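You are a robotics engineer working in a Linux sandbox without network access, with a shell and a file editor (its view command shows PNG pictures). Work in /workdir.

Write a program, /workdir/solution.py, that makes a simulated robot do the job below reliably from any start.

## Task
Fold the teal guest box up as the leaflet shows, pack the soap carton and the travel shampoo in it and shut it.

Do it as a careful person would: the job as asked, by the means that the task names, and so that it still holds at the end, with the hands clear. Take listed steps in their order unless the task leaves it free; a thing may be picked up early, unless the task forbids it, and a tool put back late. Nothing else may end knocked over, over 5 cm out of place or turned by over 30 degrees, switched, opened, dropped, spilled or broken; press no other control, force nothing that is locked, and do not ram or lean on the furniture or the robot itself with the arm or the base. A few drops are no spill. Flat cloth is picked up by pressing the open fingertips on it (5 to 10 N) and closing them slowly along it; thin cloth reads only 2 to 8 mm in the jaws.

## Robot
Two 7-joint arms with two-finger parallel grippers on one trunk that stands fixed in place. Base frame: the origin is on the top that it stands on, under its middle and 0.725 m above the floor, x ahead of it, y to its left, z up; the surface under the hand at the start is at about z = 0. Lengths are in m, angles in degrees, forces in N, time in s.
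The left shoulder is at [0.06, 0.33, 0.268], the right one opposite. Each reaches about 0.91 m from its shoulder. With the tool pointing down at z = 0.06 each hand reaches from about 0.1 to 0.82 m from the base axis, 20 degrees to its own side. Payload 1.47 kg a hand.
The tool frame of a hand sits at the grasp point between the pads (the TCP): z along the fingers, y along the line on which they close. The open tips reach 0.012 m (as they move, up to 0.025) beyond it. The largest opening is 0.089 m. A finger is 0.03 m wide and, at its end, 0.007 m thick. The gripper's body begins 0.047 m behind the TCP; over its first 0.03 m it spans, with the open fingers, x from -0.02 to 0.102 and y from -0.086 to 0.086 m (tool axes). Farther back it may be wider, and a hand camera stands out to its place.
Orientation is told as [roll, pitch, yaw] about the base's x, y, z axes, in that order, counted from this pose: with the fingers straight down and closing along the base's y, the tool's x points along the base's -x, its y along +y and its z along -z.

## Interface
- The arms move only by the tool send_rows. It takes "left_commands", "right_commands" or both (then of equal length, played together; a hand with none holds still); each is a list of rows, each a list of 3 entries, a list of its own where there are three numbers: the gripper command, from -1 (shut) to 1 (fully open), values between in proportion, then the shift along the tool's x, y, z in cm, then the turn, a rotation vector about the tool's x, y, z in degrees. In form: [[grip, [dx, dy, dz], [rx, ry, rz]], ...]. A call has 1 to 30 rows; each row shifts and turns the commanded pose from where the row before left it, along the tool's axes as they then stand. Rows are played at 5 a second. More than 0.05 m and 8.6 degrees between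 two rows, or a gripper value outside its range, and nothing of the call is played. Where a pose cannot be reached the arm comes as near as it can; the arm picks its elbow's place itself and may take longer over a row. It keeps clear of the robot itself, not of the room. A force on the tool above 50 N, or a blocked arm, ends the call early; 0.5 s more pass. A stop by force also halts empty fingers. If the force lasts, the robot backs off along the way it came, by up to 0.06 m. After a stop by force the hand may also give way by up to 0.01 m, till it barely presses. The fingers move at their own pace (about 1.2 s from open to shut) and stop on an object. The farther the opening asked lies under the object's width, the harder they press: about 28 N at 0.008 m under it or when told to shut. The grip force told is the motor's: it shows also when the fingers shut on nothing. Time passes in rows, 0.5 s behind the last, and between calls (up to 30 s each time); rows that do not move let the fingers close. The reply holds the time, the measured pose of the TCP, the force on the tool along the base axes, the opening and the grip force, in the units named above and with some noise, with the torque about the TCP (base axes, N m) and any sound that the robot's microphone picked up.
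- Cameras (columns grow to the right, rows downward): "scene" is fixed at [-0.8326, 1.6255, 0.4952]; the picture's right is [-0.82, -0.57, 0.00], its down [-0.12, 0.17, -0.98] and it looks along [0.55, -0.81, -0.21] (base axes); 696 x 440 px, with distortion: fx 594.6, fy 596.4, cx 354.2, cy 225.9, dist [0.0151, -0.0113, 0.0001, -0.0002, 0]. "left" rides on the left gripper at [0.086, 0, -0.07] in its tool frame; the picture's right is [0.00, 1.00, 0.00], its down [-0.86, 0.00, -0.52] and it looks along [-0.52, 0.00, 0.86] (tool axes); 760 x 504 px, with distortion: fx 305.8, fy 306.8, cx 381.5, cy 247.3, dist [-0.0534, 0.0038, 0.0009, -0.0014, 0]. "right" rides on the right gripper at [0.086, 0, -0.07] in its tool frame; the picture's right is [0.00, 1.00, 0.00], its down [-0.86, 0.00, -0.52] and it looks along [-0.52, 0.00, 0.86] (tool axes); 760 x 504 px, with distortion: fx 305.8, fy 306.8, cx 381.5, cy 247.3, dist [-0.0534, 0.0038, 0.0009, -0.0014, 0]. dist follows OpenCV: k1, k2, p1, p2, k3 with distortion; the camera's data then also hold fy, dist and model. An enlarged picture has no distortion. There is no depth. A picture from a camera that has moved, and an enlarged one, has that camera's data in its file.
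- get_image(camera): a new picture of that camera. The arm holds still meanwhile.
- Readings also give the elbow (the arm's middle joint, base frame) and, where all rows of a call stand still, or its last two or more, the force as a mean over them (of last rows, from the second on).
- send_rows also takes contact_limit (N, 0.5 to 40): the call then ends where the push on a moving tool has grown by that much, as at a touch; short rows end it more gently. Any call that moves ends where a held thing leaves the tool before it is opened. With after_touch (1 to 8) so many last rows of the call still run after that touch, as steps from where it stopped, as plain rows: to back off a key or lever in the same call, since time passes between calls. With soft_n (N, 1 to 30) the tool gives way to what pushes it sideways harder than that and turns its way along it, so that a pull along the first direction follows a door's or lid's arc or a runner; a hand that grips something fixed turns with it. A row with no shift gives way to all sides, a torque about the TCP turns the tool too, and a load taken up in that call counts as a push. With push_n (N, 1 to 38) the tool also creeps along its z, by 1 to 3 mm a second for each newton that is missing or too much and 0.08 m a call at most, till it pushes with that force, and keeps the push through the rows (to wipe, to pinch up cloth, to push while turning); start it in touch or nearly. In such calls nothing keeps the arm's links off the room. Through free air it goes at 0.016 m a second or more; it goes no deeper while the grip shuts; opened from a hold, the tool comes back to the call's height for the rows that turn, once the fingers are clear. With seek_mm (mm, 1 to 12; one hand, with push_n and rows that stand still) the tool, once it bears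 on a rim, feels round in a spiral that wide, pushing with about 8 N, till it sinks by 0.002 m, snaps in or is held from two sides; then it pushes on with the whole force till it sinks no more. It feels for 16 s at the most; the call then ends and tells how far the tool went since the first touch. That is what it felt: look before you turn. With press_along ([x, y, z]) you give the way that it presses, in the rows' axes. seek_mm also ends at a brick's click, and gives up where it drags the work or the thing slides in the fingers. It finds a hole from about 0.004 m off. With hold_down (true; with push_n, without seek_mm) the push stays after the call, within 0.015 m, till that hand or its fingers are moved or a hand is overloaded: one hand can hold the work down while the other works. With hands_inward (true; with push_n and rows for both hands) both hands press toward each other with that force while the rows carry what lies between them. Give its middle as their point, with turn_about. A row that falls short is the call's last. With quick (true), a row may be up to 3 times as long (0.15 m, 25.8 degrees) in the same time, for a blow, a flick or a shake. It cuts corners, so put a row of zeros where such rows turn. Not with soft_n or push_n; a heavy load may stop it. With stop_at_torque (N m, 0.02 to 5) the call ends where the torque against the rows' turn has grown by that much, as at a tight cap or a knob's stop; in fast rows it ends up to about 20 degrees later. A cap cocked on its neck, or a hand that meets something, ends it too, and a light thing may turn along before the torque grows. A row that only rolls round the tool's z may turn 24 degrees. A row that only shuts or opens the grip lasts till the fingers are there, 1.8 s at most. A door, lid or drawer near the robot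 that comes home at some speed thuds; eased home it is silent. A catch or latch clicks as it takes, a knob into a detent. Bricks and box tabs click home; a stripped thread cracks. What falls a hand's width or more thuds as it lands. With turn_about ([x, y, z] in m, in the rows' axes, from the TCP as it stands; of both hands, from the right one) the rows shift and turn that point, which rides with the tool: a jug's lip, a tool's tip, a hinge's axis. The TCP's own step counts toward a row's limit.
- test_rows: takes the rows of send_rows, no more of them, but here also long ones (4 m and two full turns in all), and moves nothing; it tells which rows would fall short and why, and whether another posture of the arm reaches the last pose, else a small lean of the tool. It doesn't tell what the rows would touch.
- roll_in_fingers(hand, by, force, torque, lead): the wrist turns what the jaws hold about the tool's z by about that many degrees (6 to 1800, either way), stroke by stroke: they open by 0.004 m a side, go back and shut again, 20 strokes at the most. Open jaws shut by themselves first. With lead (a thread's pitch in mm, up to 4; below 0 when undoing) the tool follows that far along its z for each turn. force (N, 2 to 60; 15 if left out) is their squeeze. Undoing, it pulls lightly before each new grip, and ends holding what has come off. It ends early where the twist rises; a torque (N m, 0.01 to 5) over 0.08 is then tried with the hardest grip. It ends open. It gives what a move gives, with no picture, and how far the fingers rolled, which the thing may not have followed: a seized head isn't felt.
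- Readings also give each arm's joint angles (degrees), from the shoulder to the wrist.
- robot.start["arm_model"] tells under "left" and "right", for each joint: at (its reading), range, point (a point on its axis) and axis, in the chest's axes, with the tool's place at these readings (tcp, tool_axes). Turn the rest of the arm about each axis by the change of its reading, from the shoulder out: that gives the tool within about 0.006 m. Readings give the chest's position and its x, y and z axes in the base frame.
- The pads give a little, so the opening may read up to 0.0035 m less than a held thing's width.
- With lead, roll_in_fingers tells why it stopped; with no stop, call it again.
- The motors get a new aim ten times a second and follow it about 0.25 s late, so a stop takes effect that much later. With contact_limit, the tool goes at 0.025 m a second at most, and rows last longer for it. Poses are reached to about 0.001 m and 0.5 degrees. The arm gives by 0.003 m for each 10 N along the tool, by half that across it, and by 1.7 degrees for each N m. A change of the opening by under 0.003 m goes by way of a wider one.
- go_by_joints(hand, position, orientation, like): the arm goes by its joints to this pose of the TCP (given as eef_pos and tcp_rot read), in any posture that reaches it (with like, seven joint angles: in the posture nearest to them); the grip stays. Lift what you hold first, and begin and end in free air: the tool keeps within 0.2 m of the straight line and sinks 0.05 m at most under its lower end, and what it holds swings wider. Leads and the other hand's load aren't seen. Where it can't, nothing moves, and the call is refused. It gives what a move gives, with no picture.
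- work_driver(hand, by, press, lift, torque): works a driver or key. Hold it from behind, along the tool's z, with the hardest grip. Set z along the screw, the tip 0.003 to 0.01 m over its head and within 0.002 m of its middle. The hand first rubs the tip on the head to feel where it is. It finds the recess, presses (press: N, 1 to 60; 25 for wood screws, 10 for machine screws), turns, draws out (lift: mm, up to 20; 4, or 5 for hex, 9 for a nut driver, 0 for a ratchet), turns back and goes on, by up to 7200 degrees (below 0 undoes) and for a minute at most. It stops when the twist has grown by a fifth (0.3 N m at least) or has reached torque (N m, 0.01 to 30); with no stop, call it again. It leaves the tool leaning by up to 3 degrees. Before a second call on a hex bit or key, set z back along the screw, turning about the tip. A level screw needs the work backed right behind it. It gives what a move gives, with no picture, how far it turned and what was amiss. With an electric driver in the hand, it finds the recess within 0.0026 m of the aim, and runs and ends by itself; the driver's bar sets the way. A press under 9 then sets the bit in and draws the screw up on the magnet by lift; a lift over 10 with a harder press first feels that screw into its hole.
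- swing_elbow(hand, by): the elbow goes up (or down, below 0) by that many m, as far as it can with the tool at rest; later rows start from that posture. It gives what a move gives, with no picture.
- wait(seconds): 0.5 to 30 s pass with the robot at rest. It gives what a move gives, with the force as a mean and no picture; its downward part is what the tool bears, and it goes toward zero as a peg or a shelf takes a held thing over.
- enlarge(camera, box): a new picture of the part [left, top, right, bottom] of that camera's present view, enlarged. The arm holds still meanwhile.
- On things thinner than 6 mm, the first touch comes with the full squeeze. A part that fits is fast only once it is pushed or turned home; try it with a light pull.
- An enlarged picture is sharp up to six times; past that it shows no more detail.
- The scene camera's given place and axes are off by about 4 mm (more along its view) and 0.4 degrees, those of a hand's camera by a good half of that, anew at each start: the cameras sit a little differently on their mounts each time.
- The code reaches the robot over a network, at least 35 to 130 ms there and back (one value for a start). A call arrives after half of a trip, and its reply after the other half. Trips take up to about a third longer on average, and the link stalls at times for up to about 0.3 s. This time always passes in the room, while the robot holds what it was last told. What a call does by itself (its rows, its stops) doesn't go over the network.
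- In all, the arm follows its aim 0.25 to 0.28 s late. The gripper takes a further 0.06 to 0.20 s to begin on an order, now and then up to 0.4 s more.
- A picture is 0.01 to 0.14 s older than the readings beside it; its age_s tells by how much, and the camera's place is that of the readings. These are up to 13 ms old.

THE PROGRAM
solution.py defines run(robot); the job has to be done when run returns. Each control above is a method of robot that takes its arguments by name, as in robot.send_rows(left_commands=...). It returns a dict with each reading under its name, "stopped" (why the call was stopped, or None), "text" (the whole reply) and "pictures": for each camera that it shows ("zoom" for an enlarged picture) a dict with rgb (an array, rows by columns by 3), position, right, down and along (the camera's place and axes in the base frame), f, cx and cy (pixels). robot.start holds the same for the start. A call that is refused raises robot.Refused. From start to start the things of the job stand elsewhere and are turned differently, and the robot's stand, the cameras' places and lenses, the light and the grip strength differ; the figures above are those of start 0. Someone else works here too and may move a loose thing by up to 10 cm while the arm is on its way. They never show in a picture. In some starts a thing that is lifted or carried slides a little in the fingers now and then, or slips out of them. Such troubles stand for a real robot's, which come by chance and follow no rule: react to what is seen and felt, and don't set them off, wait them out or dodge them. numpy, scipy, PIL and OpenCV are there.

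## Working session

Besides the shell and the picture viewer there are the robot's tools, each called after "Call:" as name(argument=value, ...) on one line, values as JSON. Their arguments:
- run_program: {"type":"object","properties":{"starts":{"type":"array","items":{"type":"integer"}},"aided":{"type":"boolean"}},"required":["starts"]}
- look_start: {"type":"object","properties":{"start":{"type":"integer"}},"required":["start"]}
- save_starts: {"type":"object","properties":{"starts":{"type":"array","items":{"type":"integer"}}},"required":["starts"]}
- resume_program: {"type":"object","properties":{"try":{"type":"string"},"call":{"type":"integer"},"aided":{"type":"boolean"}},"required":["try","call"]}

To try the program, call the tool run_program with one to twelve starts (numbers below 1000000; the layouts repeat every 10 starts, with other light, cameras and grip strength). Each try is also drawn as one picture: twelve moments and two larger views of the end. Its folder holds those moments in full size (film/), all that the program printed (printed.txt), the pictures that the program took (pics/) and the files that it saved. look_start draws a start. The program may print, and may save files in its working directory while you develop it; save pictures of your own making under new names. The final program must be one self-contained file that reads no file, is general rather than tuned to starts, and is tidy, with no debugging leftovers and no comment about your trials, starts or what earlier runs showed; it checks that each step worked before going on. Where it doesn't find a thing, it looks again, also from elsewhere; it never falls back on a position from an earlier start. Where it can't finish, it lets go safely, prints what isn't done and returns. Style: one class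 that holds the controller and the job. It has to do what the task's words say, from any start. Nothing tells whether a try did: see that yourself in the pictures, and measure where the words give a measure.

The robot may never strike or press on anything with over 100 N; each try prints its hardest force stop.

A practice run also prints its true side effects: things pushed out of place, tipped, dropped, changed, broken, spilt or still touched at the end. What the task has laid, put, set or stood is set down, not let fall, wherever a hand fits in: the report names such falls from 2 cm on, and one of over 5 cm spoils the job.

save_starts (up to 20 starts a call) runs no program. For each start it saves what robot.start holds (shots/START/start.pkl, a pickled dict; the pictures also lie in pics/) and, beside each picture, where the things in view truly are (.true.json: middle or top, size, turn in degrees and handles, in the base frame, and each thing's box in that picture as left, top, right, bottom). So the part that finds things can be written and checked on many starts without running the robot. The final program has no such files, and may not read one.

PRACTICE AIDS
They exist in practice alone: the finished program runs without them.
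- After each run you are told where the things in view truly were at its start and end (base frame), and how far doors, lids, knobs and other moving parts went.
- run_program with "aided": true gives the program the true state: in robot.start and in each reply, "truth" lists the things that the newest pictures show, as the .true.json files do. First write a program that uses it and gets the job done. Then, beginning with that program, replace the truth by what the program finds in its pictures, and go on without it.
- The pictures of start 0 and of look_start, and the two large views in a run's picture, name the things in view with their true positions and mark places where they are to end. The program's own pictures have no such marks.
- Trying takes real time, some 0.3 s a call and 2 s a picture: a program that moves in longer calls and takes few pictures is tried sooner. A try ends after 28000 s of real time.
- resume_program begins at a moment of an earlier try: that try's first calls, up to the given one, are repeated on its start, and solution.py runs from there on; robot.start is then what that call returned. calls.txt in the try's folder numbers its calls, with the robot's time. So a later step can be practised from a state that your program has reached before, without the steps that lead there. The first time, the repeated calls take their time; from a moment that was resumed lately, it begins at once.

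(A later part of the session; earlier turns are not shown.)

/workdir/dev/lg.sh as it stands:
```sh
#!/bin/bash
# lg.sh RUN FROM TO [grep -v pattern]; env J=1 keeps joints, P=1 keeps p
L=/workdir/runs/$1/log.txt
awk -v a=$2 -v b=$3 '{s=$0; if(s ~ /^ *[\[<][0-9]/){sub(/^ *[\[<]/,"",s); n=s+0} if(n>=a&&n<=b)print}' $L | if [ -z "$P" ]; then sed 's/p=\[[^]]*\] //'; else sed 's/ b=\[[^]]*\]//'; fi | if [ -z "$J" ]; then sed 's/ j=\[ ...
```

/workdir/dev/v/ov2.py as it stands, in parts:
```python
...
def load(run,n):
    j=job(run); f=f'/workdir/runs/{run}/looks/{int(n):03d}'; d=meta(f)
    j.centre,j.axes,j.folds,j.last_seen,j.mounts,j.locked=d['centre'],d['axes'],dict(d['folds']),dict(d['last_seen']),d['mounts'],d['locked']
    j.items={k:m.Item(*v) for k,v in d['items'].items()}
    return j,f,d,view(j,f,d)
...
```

```bash
cd /workdir; cat dev/src/00_head.py; cat dev/src/80_job.py
```

```text
"""Folds the teal guest box from its flat blank, packs soap and shampoo, and shuts it.

World lengths are in metres. Places on the box are in millimetres in the box's own frame:
u to its right, v towards the lid, z up, from the middle of its floor.
"""
import re
from collections import namedtuple
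from contextlib import suppress

import cv2
import numpy as np
from scipy.optimize import minimize
from scipy.spatial.transform import Rotation

HANDS = ("left", "right")
SIDE = {"left": 1, "right": -1}
OTHER = {"left": "right", "right": "left"}
X, Y, Z = np.eye(3)
OPEN = 0.089
FINGER = 0.03               # a finger's width
ROW_TIME = 0.2
FRONT_LIMIT = 0.37          # the blank stays behind this x: the leaflet or the table's edge is there
DRAG_FOLLOWS = 0.68         # the share of a dragging stroke that the blank follows
PRELOAD = 0.0025
FLAT_WORK, FRONT_WORK, BOX_WORK = 0.19, 0.26, 0.29      # x of the box's middle at three stages of the job
# Card springs back: how far each kind of flap is creased, where it should rest then, and the least that will do.
Crease = namedtuple("Crease", "angle rest least")
CREASES = {"front": Crease(166, 81, 74), "front ear": Crease(168, 88, 68), "back ear": Crease(161, 85, 72),
           "inner": Crease(97, 39, 28), "wing": Crease(179, 94, 84), "tuck": Crease(103, 54, 40)}
SPRING = 0.6                # the share of any further creasing that stays
SIDE_WALL = ("outer", "rim", "inner", "front ear", "back ear")      # what a finished side wall is made of
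SPRUNG = {"outer": 54, "rim": 46, "inner": 64}      # how a rolled side wall rests if its tabs have not caught
HELD = 10                   # the lid leans this far from upright while its wings are creased
CLOSING = (0.27, 0.11, 86)  # to be shut, the box stands at this x and y and is turned this far, its front to one hand
AJAR = 58                   # the lid leans this far from upright while its tuck flap is bent in
ITEMS = {"soap": (0.082, 0.052, 0.024), "shampoo": (0.103, 0.042, 0.022)}
ENOUGH_OF = {"soap": 2000, "shampoo": 260}      # pixels of its colour that place an item well
GOOD_FIT = 0.67             # the share of the box's outline that a view must bear out
ELBOW_ROOM = 0.425          # the elbows stay this near the middle: a wall may stand beside an arm
MOST_SWING = 44             # the arm does not keep its elbow swung farther than this
HAND_OUTLINE = np.array([(x, side * y, z) for side in (1, 0, -1) for x, y, z in (
    (0.015, 0.055, 0.012), (-0.015, 0.055, 0.012), (0.02, 0.086, -0.05), (-0.02, 0.086, -0.05), (0.11, 0.025, -0.08),
    (-0.058, 0.022, -0.1), (0.03, 0.03, -0.2), (-0.03, 0.03, -0.2))])
MOUNT_DOUBT = (0.0025, 0.0025, 0.004, 0.005, 0.005, 0.005)   # how far (m, radians) a hand's camera may sit askew
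# Where the fingertips go to look round: x, distance from the middle, z, and how far the camera is turned outward.
# The last figure is the share of an item's pixels that will do by then.
VIEWPOINTS = ((0.3, 0.16, 0.24, 0, 1), (0.29, 0.14, 0.21, 90, 1), (0.29, 0.48, 0.26, 0, 1), (0.3, 0.3, 0.3, -35, 1),
              (0.25, 0.6, 0.22, 10, 1), (0.37, 0.15, 0.33, 25, 0.35))
POLE = (np.array([0.0, 0.0, 0.1]), np.array([-0.1, 0.0, 0.7]))

# A hand's state: the point midway between the fingertips, the tool's axes, and the opening.
Pose = namedtuple("Pose", "tip axes gap")
# A hand camera's view: its place, axes and lens, and maps of what is hidden, of teal's edges and of each colour.
View = namedtuple("View", "hand place axes lens hidden slopes colours")
# Soap or shampoo as it lies: its middle, the heading of its length, and its length, width and height.
Item = namedtuple("Item", "centre yaw size")
# A hold on an item: the hand's pose as it took it, over which end its camera is, and how far it leans.
Grip = namedtuple("Grip", "name hand grasp camera lean")

# A panel of the flat blank: what it hangs on, a point of that crease, the way out from it, its outline.
Panel = namedtuple("Panel", "parent crease out outline")
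Edges = namedtuple("Edges", "outline panel point out cut")
CARD = 1.9
HALF_U, HALF_V, WALL, EAR = 90.6, 58.3, 58.3, 54.5


def draw_blank():
    def both_sides(half):
        return half + [(-u, v) for u, v in half[::-1]]

    notch = [(11 * np.cos(a), -116.6 + 11 * np.sin(a)) for a in (1.3, 0.8, 0.4, 0.0)]
    corner = [(56.2 + 22 * np.cos(a), 262 + 22 * np.sin(a)) for a in np.linspace(0, np.pi / 2, 5)]
    blank = {
        "floor": Panel(None, (0, 0), (0, 1), both_sides([(90.75, -58.5), (90.75, 58.5)])),
        "front": Panel("floor", (0, -58.5), (0, -1), both_sides(notch + [(88.5, -116.6), (88.5, -58.5)])),
        "back": Panel("floor", (0, 58.5), (0, 1), both_sides([(88.5, 58.5), (88.5, 116.5)])),
        "lid": Panel("back", (0, 116.5), (0, 1), both_sides([(82.5, 116.5), (82.5, 231.3)])),
        "tuck": Panel("lid", (0, 231.3), (0, 1), both_sides([(78.2, 231.3)] + corner)),
    }
    ear = [(88.5, 60.5), (138, 61), (142.8, 65), (142.8, 98.9), (118, 112.8), (88.5, 114.9)]
    wing = [(82.5, 119.8), (92, 121.1), (101, 126), (110, 134), (122.8, 150.5), (132.3, 167.8), (132.3, 209), (82.5, 227)]
    for side in (1, -1):
        for name, parent, crease, outline in (
                ("front ear", "front", (88.5, -88), [(u, -v) for u, v in ear]),
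                ("back ear", "back", (88.5, 88), ear),
                ("outer", "floor", (90.75, 0), [(90.75, -59.2), (148.9, -59.2), (148.9, 59.2), (90.75, 59.2)]),
                ("rim", ("outer", side), (148.9, 0), [(148.9, -57), (153.6, -56), (153.6, 56), (148.9, 57)]),
                ("inner", ("rim", side), (153.6, 0), [(153.6, -56), (210.4, -53), (210.4, 53), (153.6, 56)]),
                ("wing", "lid", (82.5, 185), wing)):
            blank[name, side] = Panel(parent, (side * crease[0], crease[1]), (side, 0),
                                      [(side * u, v) for u, v in outline][::side])
    return {name: Panel(p.parent, np.r_[p.crease, CARD / 2], np.r_[p.out, 0.0],
                        np.c_[p.outline, np.full(len(p.outline), CARD / 2)]) for name, p in blank.items()}


def map_blank():
    """A picture of the flat blank, two pixels to the mm, that holds each panel's number."""
    numbers = np.full((1200, 1200), -1, np.int16)
    for number, outline in PANELS + [(-1, slot) for slot in SLOTS]:
        cv2.fillPoly(numbers, [np.round(16 * (2 * outline[:, :2] + 599.5)).astype(np.int32)], number, shift=4)
    return numbers


def panel_at(points):
    column, row = np.clip(np.nan_to_num(2 * points[:, :2]) + 600, 0, 1199).astype(int).T
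    return BLANK_MAP[row, column]


def trace_blank():
    """Points along all outlines: the outline's and the panel's number, the way out, and whether it is a cut edge."""
    rows = []
    for index, (number, outline) in enumerate(PANELS + [(NAMES.index("floor"), slot) for slot in SLOTS]):
        for start, end in zip(outline, np.roll(outline, -1, axis=0)):
            count = int(np.ceil(np.linalg.norm(end - start) / 7))
            rows += [np.r_[index, number, start + (end - start) * share, np.cross(end - start, Z)]
                     for share in (np.arange(count) + 0.5) / max(count, 1)]
    rows = np.array(rows)
    outlines, panels, points, outs = rows[:, 0].astype(int), rows[:, 1].astype(int), rows[:, 2:5], rows[:, 5:]
    outs /= np.linalg.norm(outs, axis=1)[:, None]
    outs[panel_at(points + 1.5 * outs) == panels] *= -1
    beyond = panel_at(points + 1.5 * outs)
    parents = np.array([NAMES.index(panel.parent or name) for name, panel in BLANK.items()])
    return Edges(outlines, panels, points, outs, (beyond < 0) | ((parents[beyond] != panels) & (parents[panels] != beyond)))


def hangs_on(name, other):
    return name is not None and (name == other or hangs_on(BLANK[name].parent, other))


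BLANK = draw_blank()
NAMES = list(BLANK)
HANGS_ON = np.array([[hangs_on(name, other) for other in NAMES] for name in NAMES])
PANELS = list(enumerate(panel.outline for panel in BLANK.values()))
SLOTS = [np.array([(u * 85.2, v * 21.5, CARD / 2), (u * 89.4, v * 21.5, CARD / 2), (u * 89.4, v * 44.2, CARD / 2),
                   (u * 85.2, v * 44.2, CARD / 2)]) for u in (1, -1) for v in (1, -1)]
BLANK_MAP = map_blank()
EDGES = trace_blank()


def item_parts(name, size):
    """The corners of an item's convex parts about its middle, and whether each part has the item's colour."""
    def block(xs, ys=(-0.5, 0.5), zs=(-0.5, 0.5)):
        corners = np.array([(x, y, z) for x in xs for y in ys for z in zs]) * ITEMS[name]
        return corners if size[1] > size[2] else corners[:, [0, 2, 1]]

    if name == "soap":
        return [(block((-0.5, 0.5)), 1)]
    cap = np.array([(x * size[0], 0.009 * cosd(a), 0.009 * sind(a)) for x in (0.33, 0.5) for a in range(0, 360, 45)])
    bands = [(block((-0.495, -0.405), (-0.46, 0.46), [face]), 1) for face in (-0.5, 0.5)]
    return [(cap, 1), (block((-0.405, 0.33)), 0), (block((-0.495, -0.405)), 0)] + bands


class Failed(Exception):
    """A step did not work and may be tried again."""


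class GiveUp(Exception):
    """A step did not work, even when tried again."""


def turn(axis, degrees):
    axis = np.asarray(axis, float)
    return Rotation.from_rotvec(axis / np.linalg.norm(axis) * np.radians(degrees)).as_matrix()


def unit(vector):
    return np.asarray(vector, float) / np.linalg.norm(vector)


def heading(vector):
    return np.degrees(np.arctan2(vector[1], vector[0]))


def wrap(degrees):
    return (degrees + 180.0) % 360.0 - 180.0


def cosd(degrees):
    return np.cos(np.radians(degrees))


def sind(degrees):
    return np.sin(np.radians(degrees))


def tool(camera, fingers=-Z):
    """Tool axes with the fingers pointing along `fingers` and the camera on the side `camera`."""
    z = unit(fingers)
    x = unit(camera - z * np.dot(camera, z))
    return np.column_stack([x, np.cross(z, x), z])


def finger_length(gap):
    """How far the fingertips reach beyond the TCP; they swing forward as they shut."""
    return np.sqrt(0.0546 ** 2 - (gap / 2 - 0.0089) ** 2) - 0.0293


def tcp_of(pose):
    return pose.tip - pose.axes[:, 2] * finger_length(pose.gap)


def lifted(pose, height):
    return pose._replace(tip=pose.tip + Z * height)


def drawn_back(pose, distance):
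    return pose._replace(tip=pose.tip - pose.axes[:, 2] * distance)


def stand_off(normal):
    """How far (mm) the axis of shut fingers is from a card that they touch; `normal` is in the tool's x, y."""
    x, y = np.abs(normal)
    return CARD / 2 + max(15 * x + 4 * y, 6 * x + 12.5 * y)


def kind(name):
    return name if isinstance(name, str) else name[0]


def springs_back_to(name, degrees):
    return CREASES[kind(name)].rest + SPRING * (degrees - CREASES[kind(name)].angle)


    # ------------------------------------------------------------------ the job

    def repeat(self, action, done, trouble, tries=3):
        """Does `action` till `done()` holds. After each mishap the hands let go and all is looked at anew."""
        for tries_left in range(tries, -1, -1):
            try:
                if self.unsure:
                    self.hands_off()
                    self.survey()
                    self.unsure = False
                if done():
                    return
                if tries_left:
                    action()
            except (Failed, self.robot.Refused) as mishap:
                print(f"Looking again: {mishap}.")
                self.log('   <%d> MISHAP' % self.robot.n, mishap)  #dbg
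                self.lost.add("box")
                self.unsure = True
        raise GiveUp(trouble)

    def hands_off(self):
        """Sets down or lets go of whatever the hands hold, and lifts them clear."""
        if self.held:
            with suppress(Failed):
                self.check_held()
                self.put_aside()
        if self.held:
            self.touch_down(self.held.hand, floor=0.004, speed=0.025)
            with suppress(Failed):
                self.release()
        for hand in HANDS:
            self.resync(hand)
            if 0.0008 < self.width(hand) < 0.01:
                self.set_gap(hand, 0.035)
        for hand in HANDS:
            self.rise(hand, self.clear_height())
        apart = self.aim["left"].tip - self.aim["right"].tip
        if np.linalg.norm(apart) < 0.2:
            self.play({hand: self.line(self.aim[hand], [self.shifted(hand, SIDE[hand] * 0.04 * unit(apart * [1, 1, 0]))])
                       for hand in HANDS})

    def find_things(self):
        """Finds all things, and chooses the work place: an arm has room as far out as it stood or a thing lies."""
        self.repeat(self.survey, lambda: not self.lost, "the hands cannot look round")
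        for hand in HANDS:
            self.room[hand] = max(self.room[hand], *(SIDE[hand] * item.centre[1] + 0.05 for item in self.items.values()))
        self.work_y = 0.025 * sum(SIDE[hand] for hand in HANDS if self.roomy(hand))
        self.roomy_side = 1 if self.work_y >= 0 else -1

    def do(self):
        steps = [("find the box, the soap and the shampoo", self.find_things),
                 ("clear the work place", self.clear_place),
                 ("crease the front wall", self.crease_front_wall),
                 ("crease the front ears", self.crease_front_ears),
                 ("crease the back ears and the side walls", self.crease_side_flaps),
                 ("set up and lock the walls", self.set_up_walls),
                 ("pack the soap and the shampoo", self.pack),
                 ("crease the lid's flaps", self.prepare_lid),
                 ("shut the lid", self.close_box)]
        try:
            while steps:
                steps[0][1]()
                self.log('   <%d> DONE' % self.robot.n, steps[0][0])  #dbg
                steps.pop(0)
            print("The box is folded, packed and shut.")
        except GiveUp as trouble:
            print(f"Stopped: {trouble}. Not done: {'; '.join(what for what, _ in steps)}.")
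        self.hands_off()
```

```bash
cd /workdir; P=1 J=1 W=260 dev/lg.sh 046_start404 0 260 'look\|<look' | grep -v "^ *(" | tail -150 | head -150
```

```text
 <way shampoo ('left',-1,-15) -1.038
 <way shampoo ('left',1,30) -1.022
 <way shampoo ('left',1,-30) -1.024
 <way shampoo ('left',-1,30) -1.022
 <way shampoo ('left',-1,-30) -1.024
 <route right [0.001]
166 by_joints<travel<park r p=[0.29 -0.345 0.12] e=[-0.1 0.4 0.]/0 F=[0.0,-0.6,0.0] w=89.0 j=[-9 -46 6 170 5 55 -8] 
 <test left [0.01 -0.193 0.072] left hand would fall short: row 1 (row 1: the arm would meet the robot's body; short by 0.208 m and 40.0 degrees; another posture of the arm reaches the last pose)
 <test left [0.062 -0.203 0.013] left hand would fall short: row 1 (row 1: the arm would meet the robot's body; short by 0.202 m and 39.0 degrees; no clear posture reaches the last pose from here; it does with the tool turned by [-3.0,-15.0,0.0] degrees about 
 <way shampoo ('left',1,42) -0.511
 <test left [0.154 -0.22 0.072] left hand would fall short: row 1 (row 1: the arm would meet the robot's body; short by 0.105 m and 23.0 degrees; no clear posture reaches the last pose from here; it does with the tool turned by [-11.0,2.0,10.0] degrees about t
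 <way shampoo ('left',1,-42) -0.514
 <test left [0.01 -0.193 0.072] every row is in reach
 <test left [0.062 -0.203 0.013] left hand would fall short: row 1 (row 1: the arm would meet the robot's body; short by 0.019 m and 4.0 degrees; no clear posture reaches the last pose from here; it does with the tool turned by [-3.0,-15.0,0.0] degrees about t
 <way shampoo ('left',-1,42) -0.511
 <test left [0.154 -0.22 0.072] left hand would fall short: row 1 (row 1: the arm would meet the other arm; short by 0.01 m and 3.0 degrees; no clear posture reaches the last pose from here; it does with the tool turned by [-3.0,-15.0,0.0] degrees about the ba
 <way shampoo ('left',-1,-42) -0.514
 <test left [0.164 -0.222 0.064] left hand would fall short: row 1 (row 1: joint 7 at its end (1 is at the shoulder); short by 0.091 m and 21.0 degrees; no clear posture reaches the last pose from here; it does with the tool turned by [-9.0,2.0,12.0] degrees a
 <way shampoo ('left',1,-52) -0.505
 <test left [0.164 -0.222 0.064] left hand would fall short: row 1 (row 1: the arm would meet the other arm; short by 0.012 m and 3.0 degrees; no clear posture reaches the last pose from here; it does with the tool turned by [-8.0,-9.0,8.0] degrees about the b
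 <way shampoo ('left',-1,-52) -0.505
 <test left [0. -0.191 0.064] left hand would fall short: row 1 (row 1: the arm would meet the robot's body; short by 0.215 m and 43.0 degrees; another posture of the arm reaches the last pose)
 <test left [0.062 -0.203 0.015] left hand would fall short: row 1 (row 1: the arm would meet the robot's body; short by 0.208 m and 42.0 degrees; another posture of the arm reaches the last pose)
 <way shampoo ('left',1,52) -0.004
 <test left [0. -0.191 0.064] left hand would fall short: row 1 (row 1: the arm would meet the robot's body; short by 0.192 m and 44.0 degrees; another posture of the arm reaches the last pose)
 <test left [0.062 -0.203 0.015] every row is in reach
 <way shampoo ('left',-1,52) -0.004
 <pick shampoo left 1 52
179 travel<pick<move_away l p=[0.289 0.14 0.211] e=[-0.8 0.2 1.]/0 F=[0.0,-0.8,-0.2] w=68.0 j=[-5 -44 37 146 26 74 105] 
 <route left [0.02,0.051,0.055,0.079,0.075,0.055,0.075,0.071,0.079,0.079]
 <route left [0.039,0.048,0.052,0.073,0.071,0.052,0.071,0.075,0.09,0.09]
 <route left [0.061,0.045,0.055,0.067,0.067,0.055,0.067,0.079,0.102,0.102]
180 by_joints<travel<travel l p=[0.145 -0.025 0.208] e=[-0.3 0.1 0.]/0 F=[-0.2,-0.5,0.5] w=68.0 j=[72 2 -2 114 9 89 18] 
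 <refused left [0.0004 -0.1909 0.1858] it found no way there; nothing moved
182 by_joints<travel<travel l p=[0.29 0.3 0.2] e=[-0.1 0.3 0.4]/0 F=[-0.2,0.7,0.5] w=68.0 j=[7 -51 0 158 0 73 7] 
 <refused left [0.0004 -0.1909 0.1858] it found no way there; nothing moved
 <refused left [0.0004 -0.1909 0.2458] it found no way there; nothing moved
 <refused left [0.0004 -0.1909 0.3258] it found no way there; nothing moved
 <185> MISHAP the left arm finds no way
186 travel<survey l p=[0.301 0.16 0.24] e=[0.7 -0.2 0.]/0 F=[0.1,0.6,-0.6] w=88.8 j=[15 -38 16 145 10 72 25] 
 <route right [0.001]
187 by_joints<travel<survey r p=[0.3 -0.16 0.241] e=[-0. 0.1 0.5]/0 F=[0.0,0.0,-0.7] w=89.0 j=[-6 -44 33 144 23 76 13] 
 <188> survey: box=[0.18,0.03,0.001] yaw=27.0 tilt=0
 <189> survey: box=[0.18,0.03,0.001] yaw=27.0 tilt=0
190 travel<survey l p=[0.291 0.139 0.21] e=[0.8 -1. -0.2]/0 F=[0.2,-0.2,0.0] w=88.8 j=[-5 -44 38 147 26 72 106] 
 <route right [0.001]
191 by_joints<travel<survey r p=[0.289 -0.14 0.24] e=[-0.5 0.2 -0.1]/0 F=[0.0,0.1,0.2] w=89.0 j=[-3 -44 34 143 23 76 107] 
192 travel<survey r p=[0.29 -0.14 0.21] e=[-0.4 0.2 0.3]/0 F=[0.8,0.0,0.0] w=89.0 j=[-3 -43 36 147 24 72 107] 
 <193> survey: box=[0.18,0.03,0.001] yaw=27.0 tilt=0
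 <194> survey: box=[0.18,0.03,0.001] yaw=27.0 tilt=0
 <find_box [np.float64(0.96),np.float64(0.96)]
 <item shampoo [0.082 -0.206 169.253] 0.042 merit 1653 area 1759
 <item shampoo [0.105 -0.249 58.092] 0.022 merit 396 area 1368
 <item shampoo [0.082 -0.206 169.26] 0.042 merit 1662 area 1768
 <way shampoo ('right',1,0) -1.033
 <way shampoo ('right',-1,0) -1.033
 <way shampoo ('right',1,15) -1.038
 <way shampoo ('right',1,-15) -1.037
 <way shampoo ('right',-1,15) -1.038
 <way shampoo ('right',-1,-15) -1.037
 <way shampoo ('right',1,30) -1.022
 <way shampoo ('right',1,-30) -1.023
 <way shampoo ('right',-1,30) -1.022
 <way shampoo ('right',-1,-30) -1.023
 <way shampoo ('left',1,0) -1.033
 <way shampoo ('left',-1,0) -1.033
 <test right [0.01 -0.193 0.072] right hand would fall short: row 1 (row 1: the arm would meet the robot's body; short by 0.199 m and 66.0 degrees; another posture of the arm reaches the last pose)
 <test right [0.063 -0.203 0.013] right hand would fall short: row 1 (row 1: the arm would meet the robot's body; short by 0.201 m and 68.0 degrees; no clear posture reaches the last pose from here; it does with the tool turned by [-11.0,2.0,-10.0] degrees abo
 <way shampoo ('right',1,42) -0.517
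 <test right [0.155 -0.22 0.072] every row is in reach
 <test right [0.102 -0.21 0.013] right hand would fall short: row 1 (row 1: the arm would meet the robot's body; short by 0.021 m and 8.0 degrees; no clear posture reaches the last pose from here; it does with the tool turned by [-11.0,2.0,10.0] degrees about 
 <way shampoo ('right',1,-42) -0.519
 <test right [0.01 -0.193 0.072] every row is in reach
 <test right [0.063 -0.203 0.013] right hand would fall short: row 1 (row 1: the arm would meet the robot's body; short by 0.038 m and 11.0 degrees; no clear posture reaches the last pose from here; it does with the tool turned by [-10.0,-9.0,-7.0] degrees abo
 <way shampoo ('right',-1,42) -0.517
 <test right [0.155 -0.22 0.072] every row is in reach
 <test right [0.102 -0.21 0.013] right hand would fall short: row 1 (row 1: the arm would meet the robot's body; short by 0.019 m and 6.0 degrees; no clear posture reaches the last pose from here; it does with the tool turned by [-11.0,2.0,10.0] degrees about 
 <way shampoo ('right',-1,-42) -0.519
 <test right [0.001 -0.191 0.064] right hand would fall short: row 1 (row 1: the arm would meet the robot's body; short by 0.228 m and 74.0 degrees; another posture of the arm reaches the last pose)
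 <test right [0.063 -0.203 0.015] right hand would fall short: row 1 (row 1: the arm would meet the robot's body; short by 0.218 m and 76.0 degrees; no clear posture reaches the last pose from here; it does with the tool turned by [-9.0,2.0,-12.0] degrees abou
 <way shampoo ('right',1,52) -0.504
 <test right [0.164 -0.222 0.064] every row is in reach
 <test right [0.102 -0.21 0.015] right hand would fall short: row 1 (row 1: the arm would meet the robot's body; short by 0.005 m and 2.0 degrees; no clear posture reaches the last pose from here; it does with the tool turned by [-9.0,2.0,12.0] degrees about t
 <way shampoo ('right',1,-52) -0.505
 <test right [0.001 -0.191 0.064] every row is in reach
 <test right [0.063 -0.203 0.015] right hand would fall short: row 1 (row 1: the arm would meet the robot's body; short by 0.014 m and 4.0 degrees; no clear posture reaches the last pose from here; it does with the tool turned by [-3.0,-15.0,0.0] degrees about
 <way shampoo ('right',-1,52) -0.504
 <test right [0.164 -0.222 0.064] every row is in reach
 <test right [0.102 -0.21 0.015] right hand would fall short: row 1 (row 1: the arm would meet the robot's body; short by 0.007 m and 2.0 degrees; no clear posture reaches the last pose from here; it does with the tool turned by [-9.0,2.0,12.0] degrees about t
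 <way shampoo ('right',-1,-52) -0.505
 <way shampoo ('left',1,15) -1.038
 <way shampoo ('left',1,-15) -1.037
 <way shampoo ('left',-1,15) -1.038
 <way shampoo ('left',-1,-15) -1.037
 <way shampoo ('left',1,30) -1.022
 <way shampoo ('left',1,-30) -1.023
 <way shampoo ('left',-1,30) -1.022
 <way shampoo ('left',-1,-30) -1.023
 <route right [0.001]
211 by_joints<travel<park r p=[0.29 -0.345 0.12] e=[0. -0.5 0.1]/0 F=[0.2,0.1,0.5] w=89.0 j=[-9 -45 6 170 5 55 -8] 
 <test left [0.01 -0.193 0.072] left hand would fall short: row 1 (row 1: the arm would meet the robot's body; short by 0.209 m and 40.0 degrees; another posture of the arm reaches the last pose)
 <test left [0.063 -0.203 0.013] left hand would fall short: row 1 (row 1: the arm would meet the robot's body; short by 0.202 m and 39.0 degrees; no clear posture reaches the last pose from here; it does with the tool turned by [-10.0,-9.0,-7.0] degrees about
 <way shampoo ('left',1,42) -0.511
 <test left [0.155 -0.22 0.072] left hand would fall short: row 1 (row 1: the arm would meet the robot's body; short by 0.104 m and 23.0 degrees; no clear posture reaches the last pose from here; it does with the tool turned by [-11.0,2.0,10.0] degrees about t
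 <way shampoo ('left',1,-42) -0.513
 <test left [0.01 -0.193 0.072] every row is in reach
 <test left [0.063 -0.203 0.013] left hand would fall short: row 1 (row 1: the arm would meet the robot's body; short by 0.027 m and 6.0 degrees; no clear posture reaches the last pose from here; it does with the tool turned by [-10.0,-9.0,-7.0] degrees about 
 <way shampoo ('left',-1,42) -0.511
 <test left [0.155 -0.22 0.072] left hand would fall short: row 1 (row 1: the arm would meet the other arm; short by 0.01 m and 3.0 degrees; no clear posture reaches the last pose from here; it does with the tool turned by [-3.0,-15.0,0.0] degrees about the ba
 <way shampoo ('left',-1,-42) -0.513
 <test left [0.164 -0.222 0.064] left hand would fall short: row 1 (row 1: joint 7 at its end (1 is at the shoulder); short by 0.093 m and 21.0 degrees; no clear posture reaches the last pose from here; it does with the tool turned by [-9.0,2.0,12.0] degrees a
 <way shampoo ('left',1,-52) -0.505
 <test left [0.164 -0.222 0.064] left hand would fall short: row 1 (row 1: the arm would meet the other arm; short by 0.008 m and 2.0 degrees; no clear posture reaches the last pose from here; it does with the tool turned by [-8.0,-9.0,8.0] degrees about the b
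 <way shampoo ('left',-1,-52) -0.505
 <test left [0.001 -0.191 0.064] left hand would fall short: row 1 (row 1: the arm would meet the robot's body; short by 0.216 m and 43.0 degrees; another posture of the arm reaches the last pose)
 <test left [0.063 -0.203 0.015] left hand would fall short: row 1 (row 1: the arm would meet the robot's body; short by 0.209 m and 42.0 degrees; no clear posture reaches the last pose from here; it does with the tool turned by [-9.0,2.0,-12.0] degrees about 
 <way shampoo ('left',1,52) -0.504
 <test left [0.001 -0.191 0.064] left hand would fall short: row 1 (row 1: the arm would meet the robot's body; short by 0.181 m and 42.0 degrees; another posture of the arm reaches the last pose)
 <test left [0.063 -0.203 0.015] left hand would fall short: row 1 (row 1: the arm would meet the robot's body; short by 0.01 m and 2.0 degrees; no clear posture reaches the last pose from here; it does with the tool turned by [-3.0,-15.0,0.0] degrees about th
 <way shampoo ('left',-1,52) -0.504
 <pick shampoo right 1 52
224 travel<pick<move_away r p=[0.29 -0.345 0.12] e=[0.2 -0.3 0.]/0 F=[0.9,0.5,-0.6] w=68.0 j=[-9 -46 6 169 5 57 -8] 
 <route right [0.001]
 <refused right [0.0008 -0.1909 0.1] it found no way there; nothing moved
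226 by_joints<travel<pick r p=[0.29 -0.3 0.2] e=[-0.2 -0.4 0.]/0 F=[0.7,-0.3,-0.2] w=68.0 j=[-5 -52 10 158 8 73 -1] 
 <refused right [0.0008 -0.1909 0.1] it found no way there; nothing moved
 <refused right [0.0008 -0.1909 0.16] it found no way there; nothing moved
229 by_joints<<genexpr><travel r p=[0.001 -0.191 0.24] e=[-0.2 -0.1 -0.3]/0 F=[0.5,0.1,0.7] w=68.0 j=[-160 -34 -46 140 -25 119 2] 
230 travel<pick<move_away r p=[0.001 -0.191 0.065] e=[0.2 -0.3 0.8]/0 F=[-0.1,-0.5,0.5] w=68.0 j=[-138 0 -76 154 -19 76 -11] 
 <231> check_item<pick: box=[0.18,0.03,0.001] yaw=27.0 tilt=0
 <item shampoo [0.08 -0.206 168.349] 0.042 merit 955 area 1049
 <item shampoo [0.049 -0.199 170.052] 0.022 merit 682 area 1386
 <item shampoo [0.08 -0.204 171.129] 0.042 merit 944 area 1037
232 pick<move_away r p=[0.026 -0.196 0.043] e=[0.7 -0.2 0.6]/0 F=[-0.3,-0.6,0.1] w=68.0 j=[-139 3 -77 159 -21 69 -12] 
233 pick<move_away r p=[0.043 -0.196 0.011] e=[-17.4 5.3 -3.4]/6 F=[18.3,-14.8,92.1] w=68.0 j=[-138 0 -84 166 -28 59 -11] row 8 (right hand): touch
234 set_gap<pick<move_away r p=[0.042 -0.194 0.011] e=[-1.6 2.4 -0.8]/2 F=[-1.5,4.3,9.4] w=33.0 j=[-140 -8 -84 164 -35 64 -4] row 3 (right hand): the held thing left the tool
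235 set_gap<pick<move_away r p=[0.042 -0.194 0.011] e=[-0.9 1.6 -0.6]/1 F=[-1.2,3.8,9.1] w=33.0 j=[-137 -6 -86 164 -34 63 -6] 
236 set_gap<pick<move_away r p=[0.039 -0.193 0.011] e=[-3.8 2.8 -0.6]/1 F=[-2.8,2.1,10.3] w=65.3 j=[-134 -4 -89 165 -33 61 -8] row 4 (right hand): the force on the tool passed its limit at 153 N 
 <236> MISHAP the fingers did not take the shampoo squarely
237 rise<hands_off r p=[0.042 -0.196 0.099] e=[3. -3.2 -1.4]/0 F=[-0.1,-0.1,0.3] w=67.7 j=[-163 -39 -57 162 -40 96 2] 
238 by_joints<true_up<rise r p=[0.04 -0.194 0.1] e=[0.1 -0.4 0.2]/0 F=[0.9,0.3,1.2] w=67.7 j=[-162 -38 -58 162 -40 96 2] 
239 travel<survey l p=[0.3 0.16 0.241] e=[-0.3 0.3 0.5]/0 F=[-0.1,0.5,0.3] w=88.8 j=[15 -38 16 145 10 72 25] 
240 travel<survey r p=[0.04 -0.193 0.1] e=[0.1 -0.1 -0.4]/0 F=[0.2,-0.2,0.9] w=88.8 j=[-163 -38 -58 163 -41 95 2] 
 <route right [0.001]
 <refused right [0.3 -0.16 0.24] it found no way there; nothing moved
 <refused right [0.29 -0.3 0.2] it found no way there; nothing moved
 <refused right [0.3 -0.16 0.24] it found no way there; nothing moved
 <refused right [0.3 -0.16 0.3] it found no way there; nothing moved
 <refused right [0.3 -0.16 0.38] it found no way there; nothing moved
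 <245> MISHAP the right arm finds no way
```

```bash
cd /workdir; ls runs | grep "start[0-9]*4$" | tail -30; for r in $(ls runs | grep "start[0-9]*4$" | tail -12); do echo "== $r"; grep -h "<pick\|MISHAP" runs/$r/log.txt | head -12 | cut -c1-100; done; head -30 runs/046_start404/log.txt | cut -c1-200
```

```text
015_start4
034_start4
036_start4
037_start4
038_start4
039_start4
040_start4
041_start104
043_start204
044_start304
046_start404
== 015_start4
== 034_start4
   <pick shampoo right 1 -42
[16 28s] travel<pick<repeat r p=[ 0.291 -0.14   0.21 ] b=[  21.5 -201.3  210.3] e=[0.5 0.4 0.3]/0 F=
[18 31s] by_joints<travel<pick r p=[ 0.29 -0.3   0.2 ] b=[ -52.1 -344.2  199.8] e=[-0.1 -0.4 -0.2]/0
   <pick shampoo right -1 -42
[21 33s] by_joints<travel<pick r p=[ 0.29 -0.3   0.2 ] b=[ -52.  -344.1  199.8] e=[-0.1 -0.2 -0.2]/0
   <pick shampoo left 1 -42
[24 43s] travel<pick<repeat l p=[ 0.093 -0.163  0.109] b=[-165.3 -132.2  109.1] e=[ 8.7 44.2  9.1]/1
[25 44s] travel<pick<repeat l p=[ 0.094 -0.163  0.102] b=[-164.2 -133.5  102. ] e=[10.3 43.5  9. ]/1
== 036_start4
   <pick shampoo right 1 -52
[45 36s] travel<pick<repeat r p=[ 0.291 -0.345  0.12 ] b=[ -71.8 -384.3  120.4] e=[0.5 0.  0.4]/0 F=
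[46 40s] by_joints<travel<pick r p=[ 0.165 -0.223  0.1  ] b=[-127.9 -218.2  100.2] e=[-0.4  0.3  0.2
[47 41s] travel<pick<repeat r p=[ 0.164 -0.224  0.064] b=[-129.  -219.1   64.5] e=[-1.  -0.9  0.4]/0
   <48> check_item<pick: box=[0.18, 0.03, 0.001] yaw=27.0 tilt=0
[50 45s] set_gap<pick<repeat r p=[ 0.104 -0.211  0.015] b=[-177.1 -180.    14.7] e=[ 0.3 -0.  -0.1]/
== 037_start4
   <pick shampoo right 1 -52
[45 35s] travel<pick<repeat r p=[ 0.29  -0.345  0.12 ] b=[ -72.2 -384.1  120.1] e=[ 0.  -0.   0.1]/0
[46 40s] by_joints<travel<pick r p=[ 0.165 -0.223  0.1  ] b=[-128.3 -218.5  100. ] e=[-0.6 -0.1 -0. 
[47 40s] travel<pick<repeat r p=[ 0.165 -0.224  0.065] b=[-128.1 -219.4   64.5] e=[-0.1 -0.8  0.4]/0
   <48> check_item<pick: box=[0.18, 0.03, 0.001] yaw=27.0 tilt=0
[50 44s] set_gap<pick<repeat r p=[ 0.104 -0.211  0.015] b=[-177.2 -180.2   14.6] e=[ 0.3 -0.2 -0.2]/
== 038_start4
   <pick shampoo right 1 -52
[46 36s] travel<pick<repeat r p=[ 0.29  -0.345  0.12 ] b=[ -72.1 -384.3  119.8] e=[ 0.2 -0.1 -0.2]/0
[47 41s] by_joints<travel<pick r p=[ 0.165 -0.223  0.1  ] b=[-128.1 -218.5  100.3] e=[-0.5 -0.   0.3
[48 42s] travel<pick<repeat r p=[ 0.165 -0.223  0.064] b=[-128.1 -219.    64.4] e=[-0.2 -0.5  0.3]/0
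   <49> check_item<pick: box=[0.18, 0.03, 0.001] yaw=27.0 tilt=0
[51 45s] set_gap<pick<repeat r p=[ 0.104 -0.212  0.014] b=[-177.6 -180.6   14.3] e=[ 0.2 -0.7 -0.5]/
== 039_start4
   <pick shampoo right 1 -52
[45 36s] travel<pick<repeat r p=[ 0.29  -0.345  0.12 ] b=[ -72.  -384.   120.2] e=[0.2 0.2 0.2]/0 F=
[46 40s] by_joints<travel<pick r p=[ 0.165 -0.223  0.1  ] b=[-128.2 -218.3  100. ] e=[-0.7  0.1 -0. 
[47 41s] travel<pick<repeat r p=[ 0.165 -0.223  0.064] b=[-128.5 -218.9   63.8] e=[-0.6 -0.5 -0.2]/0
   <48> check_item<pick: box=[0.18, 0.03, 0.001] yaw=27.0 tilt=0
[50 45s] set_gap<pick<repeat r p=[ 0.105 -0.212  0.015] b=[-176.9 -181.    15. ] e=[ 0.9 -0.8  0.2]/
   <pick shampoo right 1 -52
[89 63s] travel<pick<repeat r p=[ 0.29  -0.345  0.119] b=[ -71.9 -384.   119.3] e=[ 0.3  0.2 -0.7]/0
[90 67s] by_joints<travel<pick r p=[ 0.166 -0.222  0.1  ] b=[-127.5 -218.4   99.8] e=[ 0.   0.4 -0.2
[91 68s] travel<pick<repeat r p=[ 0.166 -0.223  0.064] b=[-127.6 -219.5   64.4] e=[ 0.5 -0.6  0.3]/0
   <92> check_item<pick: box=[0.18, 0.03, 0.001] yaw=27.0 tilt=0
== 040_start4
   <pick shampoo right 1 -52
[47 37s] travel<pick<repeat r p=[ 0.291 -0.345  0.12 ] b=[ -71.8 -384.2  119.8] e=[ 0.5  0.1 -0.2]/0
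[48 42s] by_joints<travel<pick r p=[ 0.166 -0.223  0.1  ] b=[-127.7 -219.    99.8] e=[ 0.1 -0.3 -0.2
[49 42s] travel<pick<repeat r p=[ 0.165 -0.224  0.064] b=[-129.  -219.3   64.1] e=[-0.9 -1.1 -0. ]/0
   <50> check_item<pick: box=[0.18, 0.03, 0.001] yaw=27.0 tilt=0
[52 46s] set_gap<pick<repeat r p=[ 0.104 -0.211  0.014] b=[-177.5 -180.5   14.3] e=[ 0.1 -0.6 -0.5]/
== 041_start104
   <pick shampoo right 1 -52
[42 30s] travel<pick<move_away r p=[ 0.29  -0.345  0.12 ] b=[ -70.8 -384.6  120.4] e=[-0.1  0.1  0.4
[44 32s] by_joints<travel<pick r p=[ 0.29 -0.3   0.2 ] b=[ -51.  -344.3  200.1] e=[-0.5 -0.1  0.1]/0
[45 36s] by_joints<travel<pick r p=[ 0.166 -0.222  0.1  ] b=[-126.3 -218.9   99.8] e=[ 0.4 -0.  -0.2
[46 36s] travel<pick<move_away r p=[ 0.165 -0.22   0.064] b=[-126.3 -217.4   64.1] e=[-0.3  1.3  0. 
   <47> check_item<pick: box=[0.18, 0.03, 0.001] yaw=27.0 tilt=0
[50 42s] set_gap<pick<move_away r p=[ 0.104 -0.211  0.015] b=[-176.6 -181.6   15.2] e=[-0.9 -0.1  0.
   <pick soap left 1 15
[330 521s] travel<pick<pack_one l p=[0.221 0.457 0.083] b=[431.8  78.6  83.1] e=[ 0.4  0.  -1. ]/0 F
   <331> check_item<pick: box=[0.292, 0.024, 0.001] yaw=89.0 tilt=0 BW=88 FW=84 LFE=90 LIW=92 LOW=90
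   <333> MISHAP a finger came down on the soap
   <pick soap left 1 15
== 043_start204
   <pick shampoo right 1 -52
[45 31s] travel<pick<move_away r p=[ 0.29  -0.345  0.12 ] b=[ -71.1 -384.5  120.1] e=[0.2 0.1 0.1]/0
[46 35s] by_joints<travel<pick r p=[ 0.166 -0.222  0.1  ] b=[-125.5 -218.6   99.9] e=[ 0.1  0.2 -0.1
[47 36s] travel<pick<move_away r p=[ 0.166 -0.222  0.064] b=[-126.4 -218.5   64.2] e=[-0.8 -0.1  0.2
   <48> check_item<pick: box=[0.18, 0.03, 0.001] yaw=27.0 tilt=0
[51 41s] set_gap<pick<move_away r p=[ 0.104 -0.209  0.014] b=[-175.5 -178.9   14.4] e=[-0.3 -0.3 -0.
   <pick soap left 1 -15
[340 549s] travel<pick<pack_one l p=[0.285 0.112 0.102] b=[ 87.    1.2 102.3] e=[-0.2  0.5 -0.7]/0 F
[341 552s] by_joints<travel<pick l p=[0.216 0.455 0.1  ] b=[431.   65.9  99.6] e=[-0.2 -0.4 -0.4]/0 
[342 553s] travel<pick<pack_one l p=[0.216 0.455 0.084] b=[430.9  66.2  84.2] e=[-0.4 -0.5  0.1]/0 F
   <343> check_item<pick: box=[0.288, 0.025, 0.001] yaw=91.0 tilt=0 BW=89 FW=85 LBE=90 LFE=90 LIW=92
[346 559s] set_gap<pick<pack_one l p=[0.207 0.438 0.007] b=[414.   75.3   6.9] e=[0.  0.2 0. ]/0 F=[
== 044_start304
   <pick shampoo left -1 52
[42 27s] travel<pick<move_away l p=[0.29 0.14 0.21] b=[148.5  48.9 209.8] e=[ 0.5 -0.2 -0.2]/0 F=[0.
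[44 31s] by_joints<travel<pick l p=[0.29 0.3  0.2 ] b=[219.6 192.7 200.2] e=[-0.1  0.2  0.2]/0 F=[0.
   <47> MISHAP the left arm finds no way
   <pick shampoo right 1 52
[87 51s] travel<pick<move_away r p=[ 0.29  -0.346  0.12 ] b=[ -68.9 -385.7  120.1] e=[ 0.  -0.9  0.1
[88 55s] by_joints<travel<pick r p=[ 0.002 -0.19   0.101] b=[-256.9 -117.9  100.5] e=[ 0.7 -0.3  0.5
[89 56s] travel<pick<move_away r p=[ 0.001 -0.189  0.064] b=[-258.  -116.1   64.2] e=[-1.1  0.8  0.1
   <90> check_item<pick: box=[0.18, 0.03, 0.001] yaw=27.0 tilt=0
   <92> MISHAP a finger came down on the shampoo
   <101> MISHAP the right arm finds no way
   <pick shampoo right 1 -42
== 046_start404
   <pick shampoo left -1 52
[41 28s] travel<pick<move_away l p=[0.29  0.14  0.211] b=[148.4  49.4 210.5] e=[ 0.5 -0.3  0.5]/0 F=
[43 31s] by_joints<travel<pick l p=[0.29 0.3  0.2 ] b=[219.7 193.1 199.9] e=[ 0.4  0.1 -0.1]/0 F=[-0
   <46> MISHAP the left arm finds no way
   <pick shampoo left 1 52
[85 53s] travel<pick<move_away l p=[0.29  0.141 0.21 ] b=[148.5  50.3 209.5] e=[-0.   0.5 -0.5]/0 F=
   <91> MISHAP the left arm finds no way
   <pick shampoo left -1 52
[131 81s] travel<pick<move_away l p=[0.29 0.14 0.21] b=[148.2  50.2 209.5] e=[-0.1  0.2 -0.5]/0 F=[0
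   <140> MISHAP the left arm finds no way
   <pick shampoo left 1 52
[179 112s] travel<pick<move_away l p=[0.289 0.14  0.211] b=[147.6  50.5 211. ] e=[-0.8  0.2  1. ]/0 
   <variant 172 A
   <route right [0.001]
[1 4s] by_joints<travel<survey r p=[ 0.3   -0.161  0.283] b= e=[-0.  -0.5 -0.6]/0 F=[1.1, -0.6, -0.9] w=89.0 j=[ -8 -45  31 137  21  84  13] 
[2 5s] travel<survey<repeat r p=[ 0.3   -0.16   0.241] b= e=[0.2 0.3 0.6]/0 F=[1.1, 0.2, 0.3] w=89.0 j=[ -7 -44  33 144  23  77  12] 
[3 11s] travel<survey<repeat l p=[0.3   0.159 0.24 ] b= e=[-0.4 -1.  -0.5]/0 F=[0.6, 0.3, -0.4] w=89.0 j=[ -2 -42  30 144  20  75  16] 
   <4> survey: box=[0.18, 0.03, 0.001] yaw=27.0 tilt=0
   <5> survey: box=[0.18, 0.03, 0.001] yaw=27.0 tilt=0
   <route right [0.001]
[6 14s] by_joints<travel<survey r p=[ 0.29 -0.14  0.24] b= e=[ 0.  -0.2  0. ]/0 F=[-0.6, 0.2, -0.7] w=89.0 j=[ -4 -44  34 143  23  77 106] 
[7 15s] travel<survey<repeat r p=[ 0.29 -0.14  0.21] b= e=[0.3 0.1 0.2]/0 F=[0.2, 0.3, -0.2] w=89.0 j=[ -4 -43  36 147  25  72 106] 
   <route left [0.001]
[8 18s] by_joints<travel<survey l p=[0.29 0.14 0.24] b= e=[-0.   0.3  0. ]/0 F=[-0.3, -0.7, 0.5] w=89.0 j=[ 37 -35   2 144   2  71 128] 
[9 18s] travel<survey<repeat l p=[0.29  0.141 0.21 ] b= e=[-0.1  0.6 -0.2]/0 F=[-0.1, -0.3, 0.1] w=89.0 j=[ 36 -34   3 149   2  66 128] 
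   <10> survey: box=[0.18, 0.03, 0.001] yaw=27.0 tilt=0
   <11> survey: box=[0.18, 0.03, 0.001] yaw=27.0 tilt=0
   <find_box [np.float64(0.96)]
   <item shampoo [  0.083  -0.206 169.02 ] 0.042 merit 1630 area 1739
   <item shampoo [ 0.105 -0.251 58.297] 0.022 merit 411 area 1362
   <item soap [ 0.21   0.438 54.157] 0.052 merit 4546 area 4785
   <item soap [  0.22    0.423 229.909] 0.024 merit 3872 area 5206
   (11) survey err -0.7 -0.4 -0.6  soap:[2 0] shampoo:[-1  1] 
   <11> DONE find the box, the soap and the shampoo
   <way shampoo ('right', 1, 0) -1.033
   <way shampoo ('right', -1, 0) -1.033
   <way shampoo ('right', 1, 15) -1.037
   <way shampoo ('right', 1, -15) -1.037
   <way shampoo ('right', -1, 15) -1.037
   <way shampoo ('right', -1, -15) -1.037
   <way shampoo ('right', 1, 30) -1.022
   <way shampoo ('right', 1, -30) -1.024grep: runs/015_start4/log.txt: No such file or directory
```

```bash
cd /workdir; ls shots; python3 - <<'EOF'
import json,glob
for s in list(range(10))+[100,401,404]:
    fs=glob.glob(f'shots/{s}/pics/*scene*.true.json')+glob.glob(f'shots/{s}/*scene*.true.json')
    d=json.load(open(fs[0]))
    things=d if isinstance(d,list) else d.get('things',d)
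    out=[]
    for t in things:
        if isinstance(t,dict) and any(k in str(t.get('name')) for k in ('soap','shampoo')): out.append({k:v for k,v in t.items() if k not in('box',)})
    print(s,out)
EOF
```

```text
0
1
100
109
110
111
112
113
114
115
116
118
119
120
121
122
123
124
129
137
139
149
2
3
4
400
401
403
404
405
407
408
415
417
425
427
437
5
6
7
8
9
0 [{'name': 'soap carton', 'centre': [0.087, 0.579, 0.012], 'size': [0.082, 0.052, 0.024], 'yaw': -83.0, 'tilt': 0, 'foot_top_z': [0.0, 0.024]}, {'name': 'travel shampoo', 'centre': [0.196, -0.111, 0.011], 'size': [0.103, 0.042, 0.022], 'yaw': 179.0, 'tilt': 0, 'foot_top_z': [0.0, 0.022]}]
1 [{'name': 'soap carton', 'centre': [0.16, -0.071, 0.012], 'size': [0.082, 0.052, 0.024], 'yaw': 161.0, 'tilt': 0, 'foot_top_z': [0.0, 0.024]}, {'name': 'travel shampoo', 'centre': [0.102, 0.669, 0.011], 'size': [0.103, 0.042, 0.022], 'yaw': 112.0, 'tilt': 0, 'foot_top_z': [0.0, 0.022]}]
2 [{'name': 'soap carton', 'centre': [0.165, -0.169, 0.012], 'size': [0.082, 0.052, 0.024], 'yaw': -92.0, 'tilt': 0, 'foot_top_z': [0.0, 0.024]}, {'name': 'travel shampoo', 'centre': [0.163, 0.458, 0.011], 'size': [0.103, 0.042, 0.022], 'yaw': -7.0, 'tilt': 0, 'foot_top_z': [0.0, 0.022]}]
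3 [{'name': 'soap carton', 'centre': [0.096, 0.171, 0.012], 'size': [0.082, 0.052, 0.024], 'yaw': 100.0, 'tilt': 0, 'foot_top_z': [0.0, 0.024]}, {'name': 'travel shampoo', 'centre': [0.166, -0.51, 0.011], 'size': [0.103, 0.042, 0.022], 'yaw': -158.0, 'tilt': 0, 'foot_top_z': [0.0, 0.022]}]
4 [{'name': 'soap carton', 'centre': [0.208, 0.438, 0.012], 'size': [0.082, 0.052, 0.024], 'yaw': -126.0, 'tilt': 0, 'foot_top_z': [0.0, 0.024]}]
5 [{'name': 'soap carton', 'centre': [0.199, -0.556, 0.012], 'size': [0.082, 0.052, 0.024], 'yaw': -81.0, 'tilt': 0, 'foot_top_z': [0.0, 0.024]}, {'name': 'travel shampoo', 'centre': [0.109, 0.173, 0.011], 'size': [0.103, 0.042, 0.022], 'yaw': 95.0, 'tilt': 0, 'foot_top_z': [0.0, 0.022]}]
6 [{'name': 'soap carton', 'centre': [0.174, 0.212, 0.012], 'size': [0.082, 0.052, 0.024], 'yaw': 38.0, 'tilt': 0, 'foot_top_z': [0.0, 0.024]}, {'name': 'travel shampoo', 'centre': [0.064, -0.527, 0.011], 'size': [0.103, 0.042, 0.022], 'yaw': 125.0, 'tilt': 0, 'foot_top_z': [0.0, 0.022]}]
7 [{'name': 'soap carton', 'centre': [0.205, -0.251, 0.014], 'size': [0.082, 0.052, 0.024], 'yaw': 101.0, 'tilt': 2, 'foot_top_z': [0.0, 0.027]}, {'name': 'travel shampoo', 'centre': [0.242, 0.413, 0.011], 'size': [0.103, 0.042, 0.022], 'yaw': 156.0, 'tilt': 0, 'foot_top_z': [0.0, 0.022]}]
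8 [{'name': 'soap carton', 'centre': [0.235, 0.243, 0.012], 'size': [0.082, 0.052, 0.024], 'yaw': -8.0, 'tilt': 0, 'foot_top_z': [0.0, 0.024]}, {'name': 'travel shampoo', 'centre': [0.197, -0.367, 0.011], 'size': [0.103, 0.042, 0.022], 'yaw': 52.0, 'tilt': 0, 'foot_top_z': [0.0, 0.022]}]
9 [{'name': 'soap carton', 'centre': [0.031, -0.117, 0.012], 'size': [0.082, 0.052, 0.024], 'yaw': -87.0, 'tilt': 0, 'foot_top_z': [0.0, 0.024]}, {'name': 'travel shampoo', 'centre': [0.007, 0.611, 0.011], 'size': [0.103, 0.042, 0.022], 'yaw': 127.0, 'tilt': 0, 'foot_top_z': [0.0, 0.022]}]
100 [{'name': 'soap carton', 'centre': [0.087, 0.579, 0.012], 'size': [0.082, 0.052, 0.024], 'yaw': -83.0, 'tilt': 0, 'foot_top_z': [0.0, 0.024]}, {'name': 'travel shampoo', 'centre': [0.196, -0.111, 0.011], 'size': [0.103, 0.042, 0.022], 'yaw': 179.0, 'tilt': 0, 'foot_top_z': [0.0, 0.022]}]
401 [{'name': 'soap carton', 'centre': [0.16, -0.071, 0.012], 'size': [0.082, 0.052, 0.024], 'yaw': 161.0, 'tilt': 0, 'foot_top_z': [0.0, 0.024]}, {'name': 'travel shampoo', 'centre': [0.101, 0.669, 0.011], 'size': [0.103, 0.042, 0.022], 'yaw': 112.0, 'tilt': 0, 'foot_top_z': [0.0, 0.022]}]
404 [{'name': 'soap carton', 'centre': [0.208, 0.438, 0.012], 'size': [0.082, 0.052, 0.024], 'yaw': -126.0, 'tilt': 0, 'foot_top_z': [0.0, 0.024]}, {'name': 'travel shampoo', 'centre': [0.084, -0.207, 0.011], 'size': [0.103, 0.042, 0.022], 'yaw': 169.0, 'tilt': 0, 'foot_top_z': [0.0, 0.022]}]
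```

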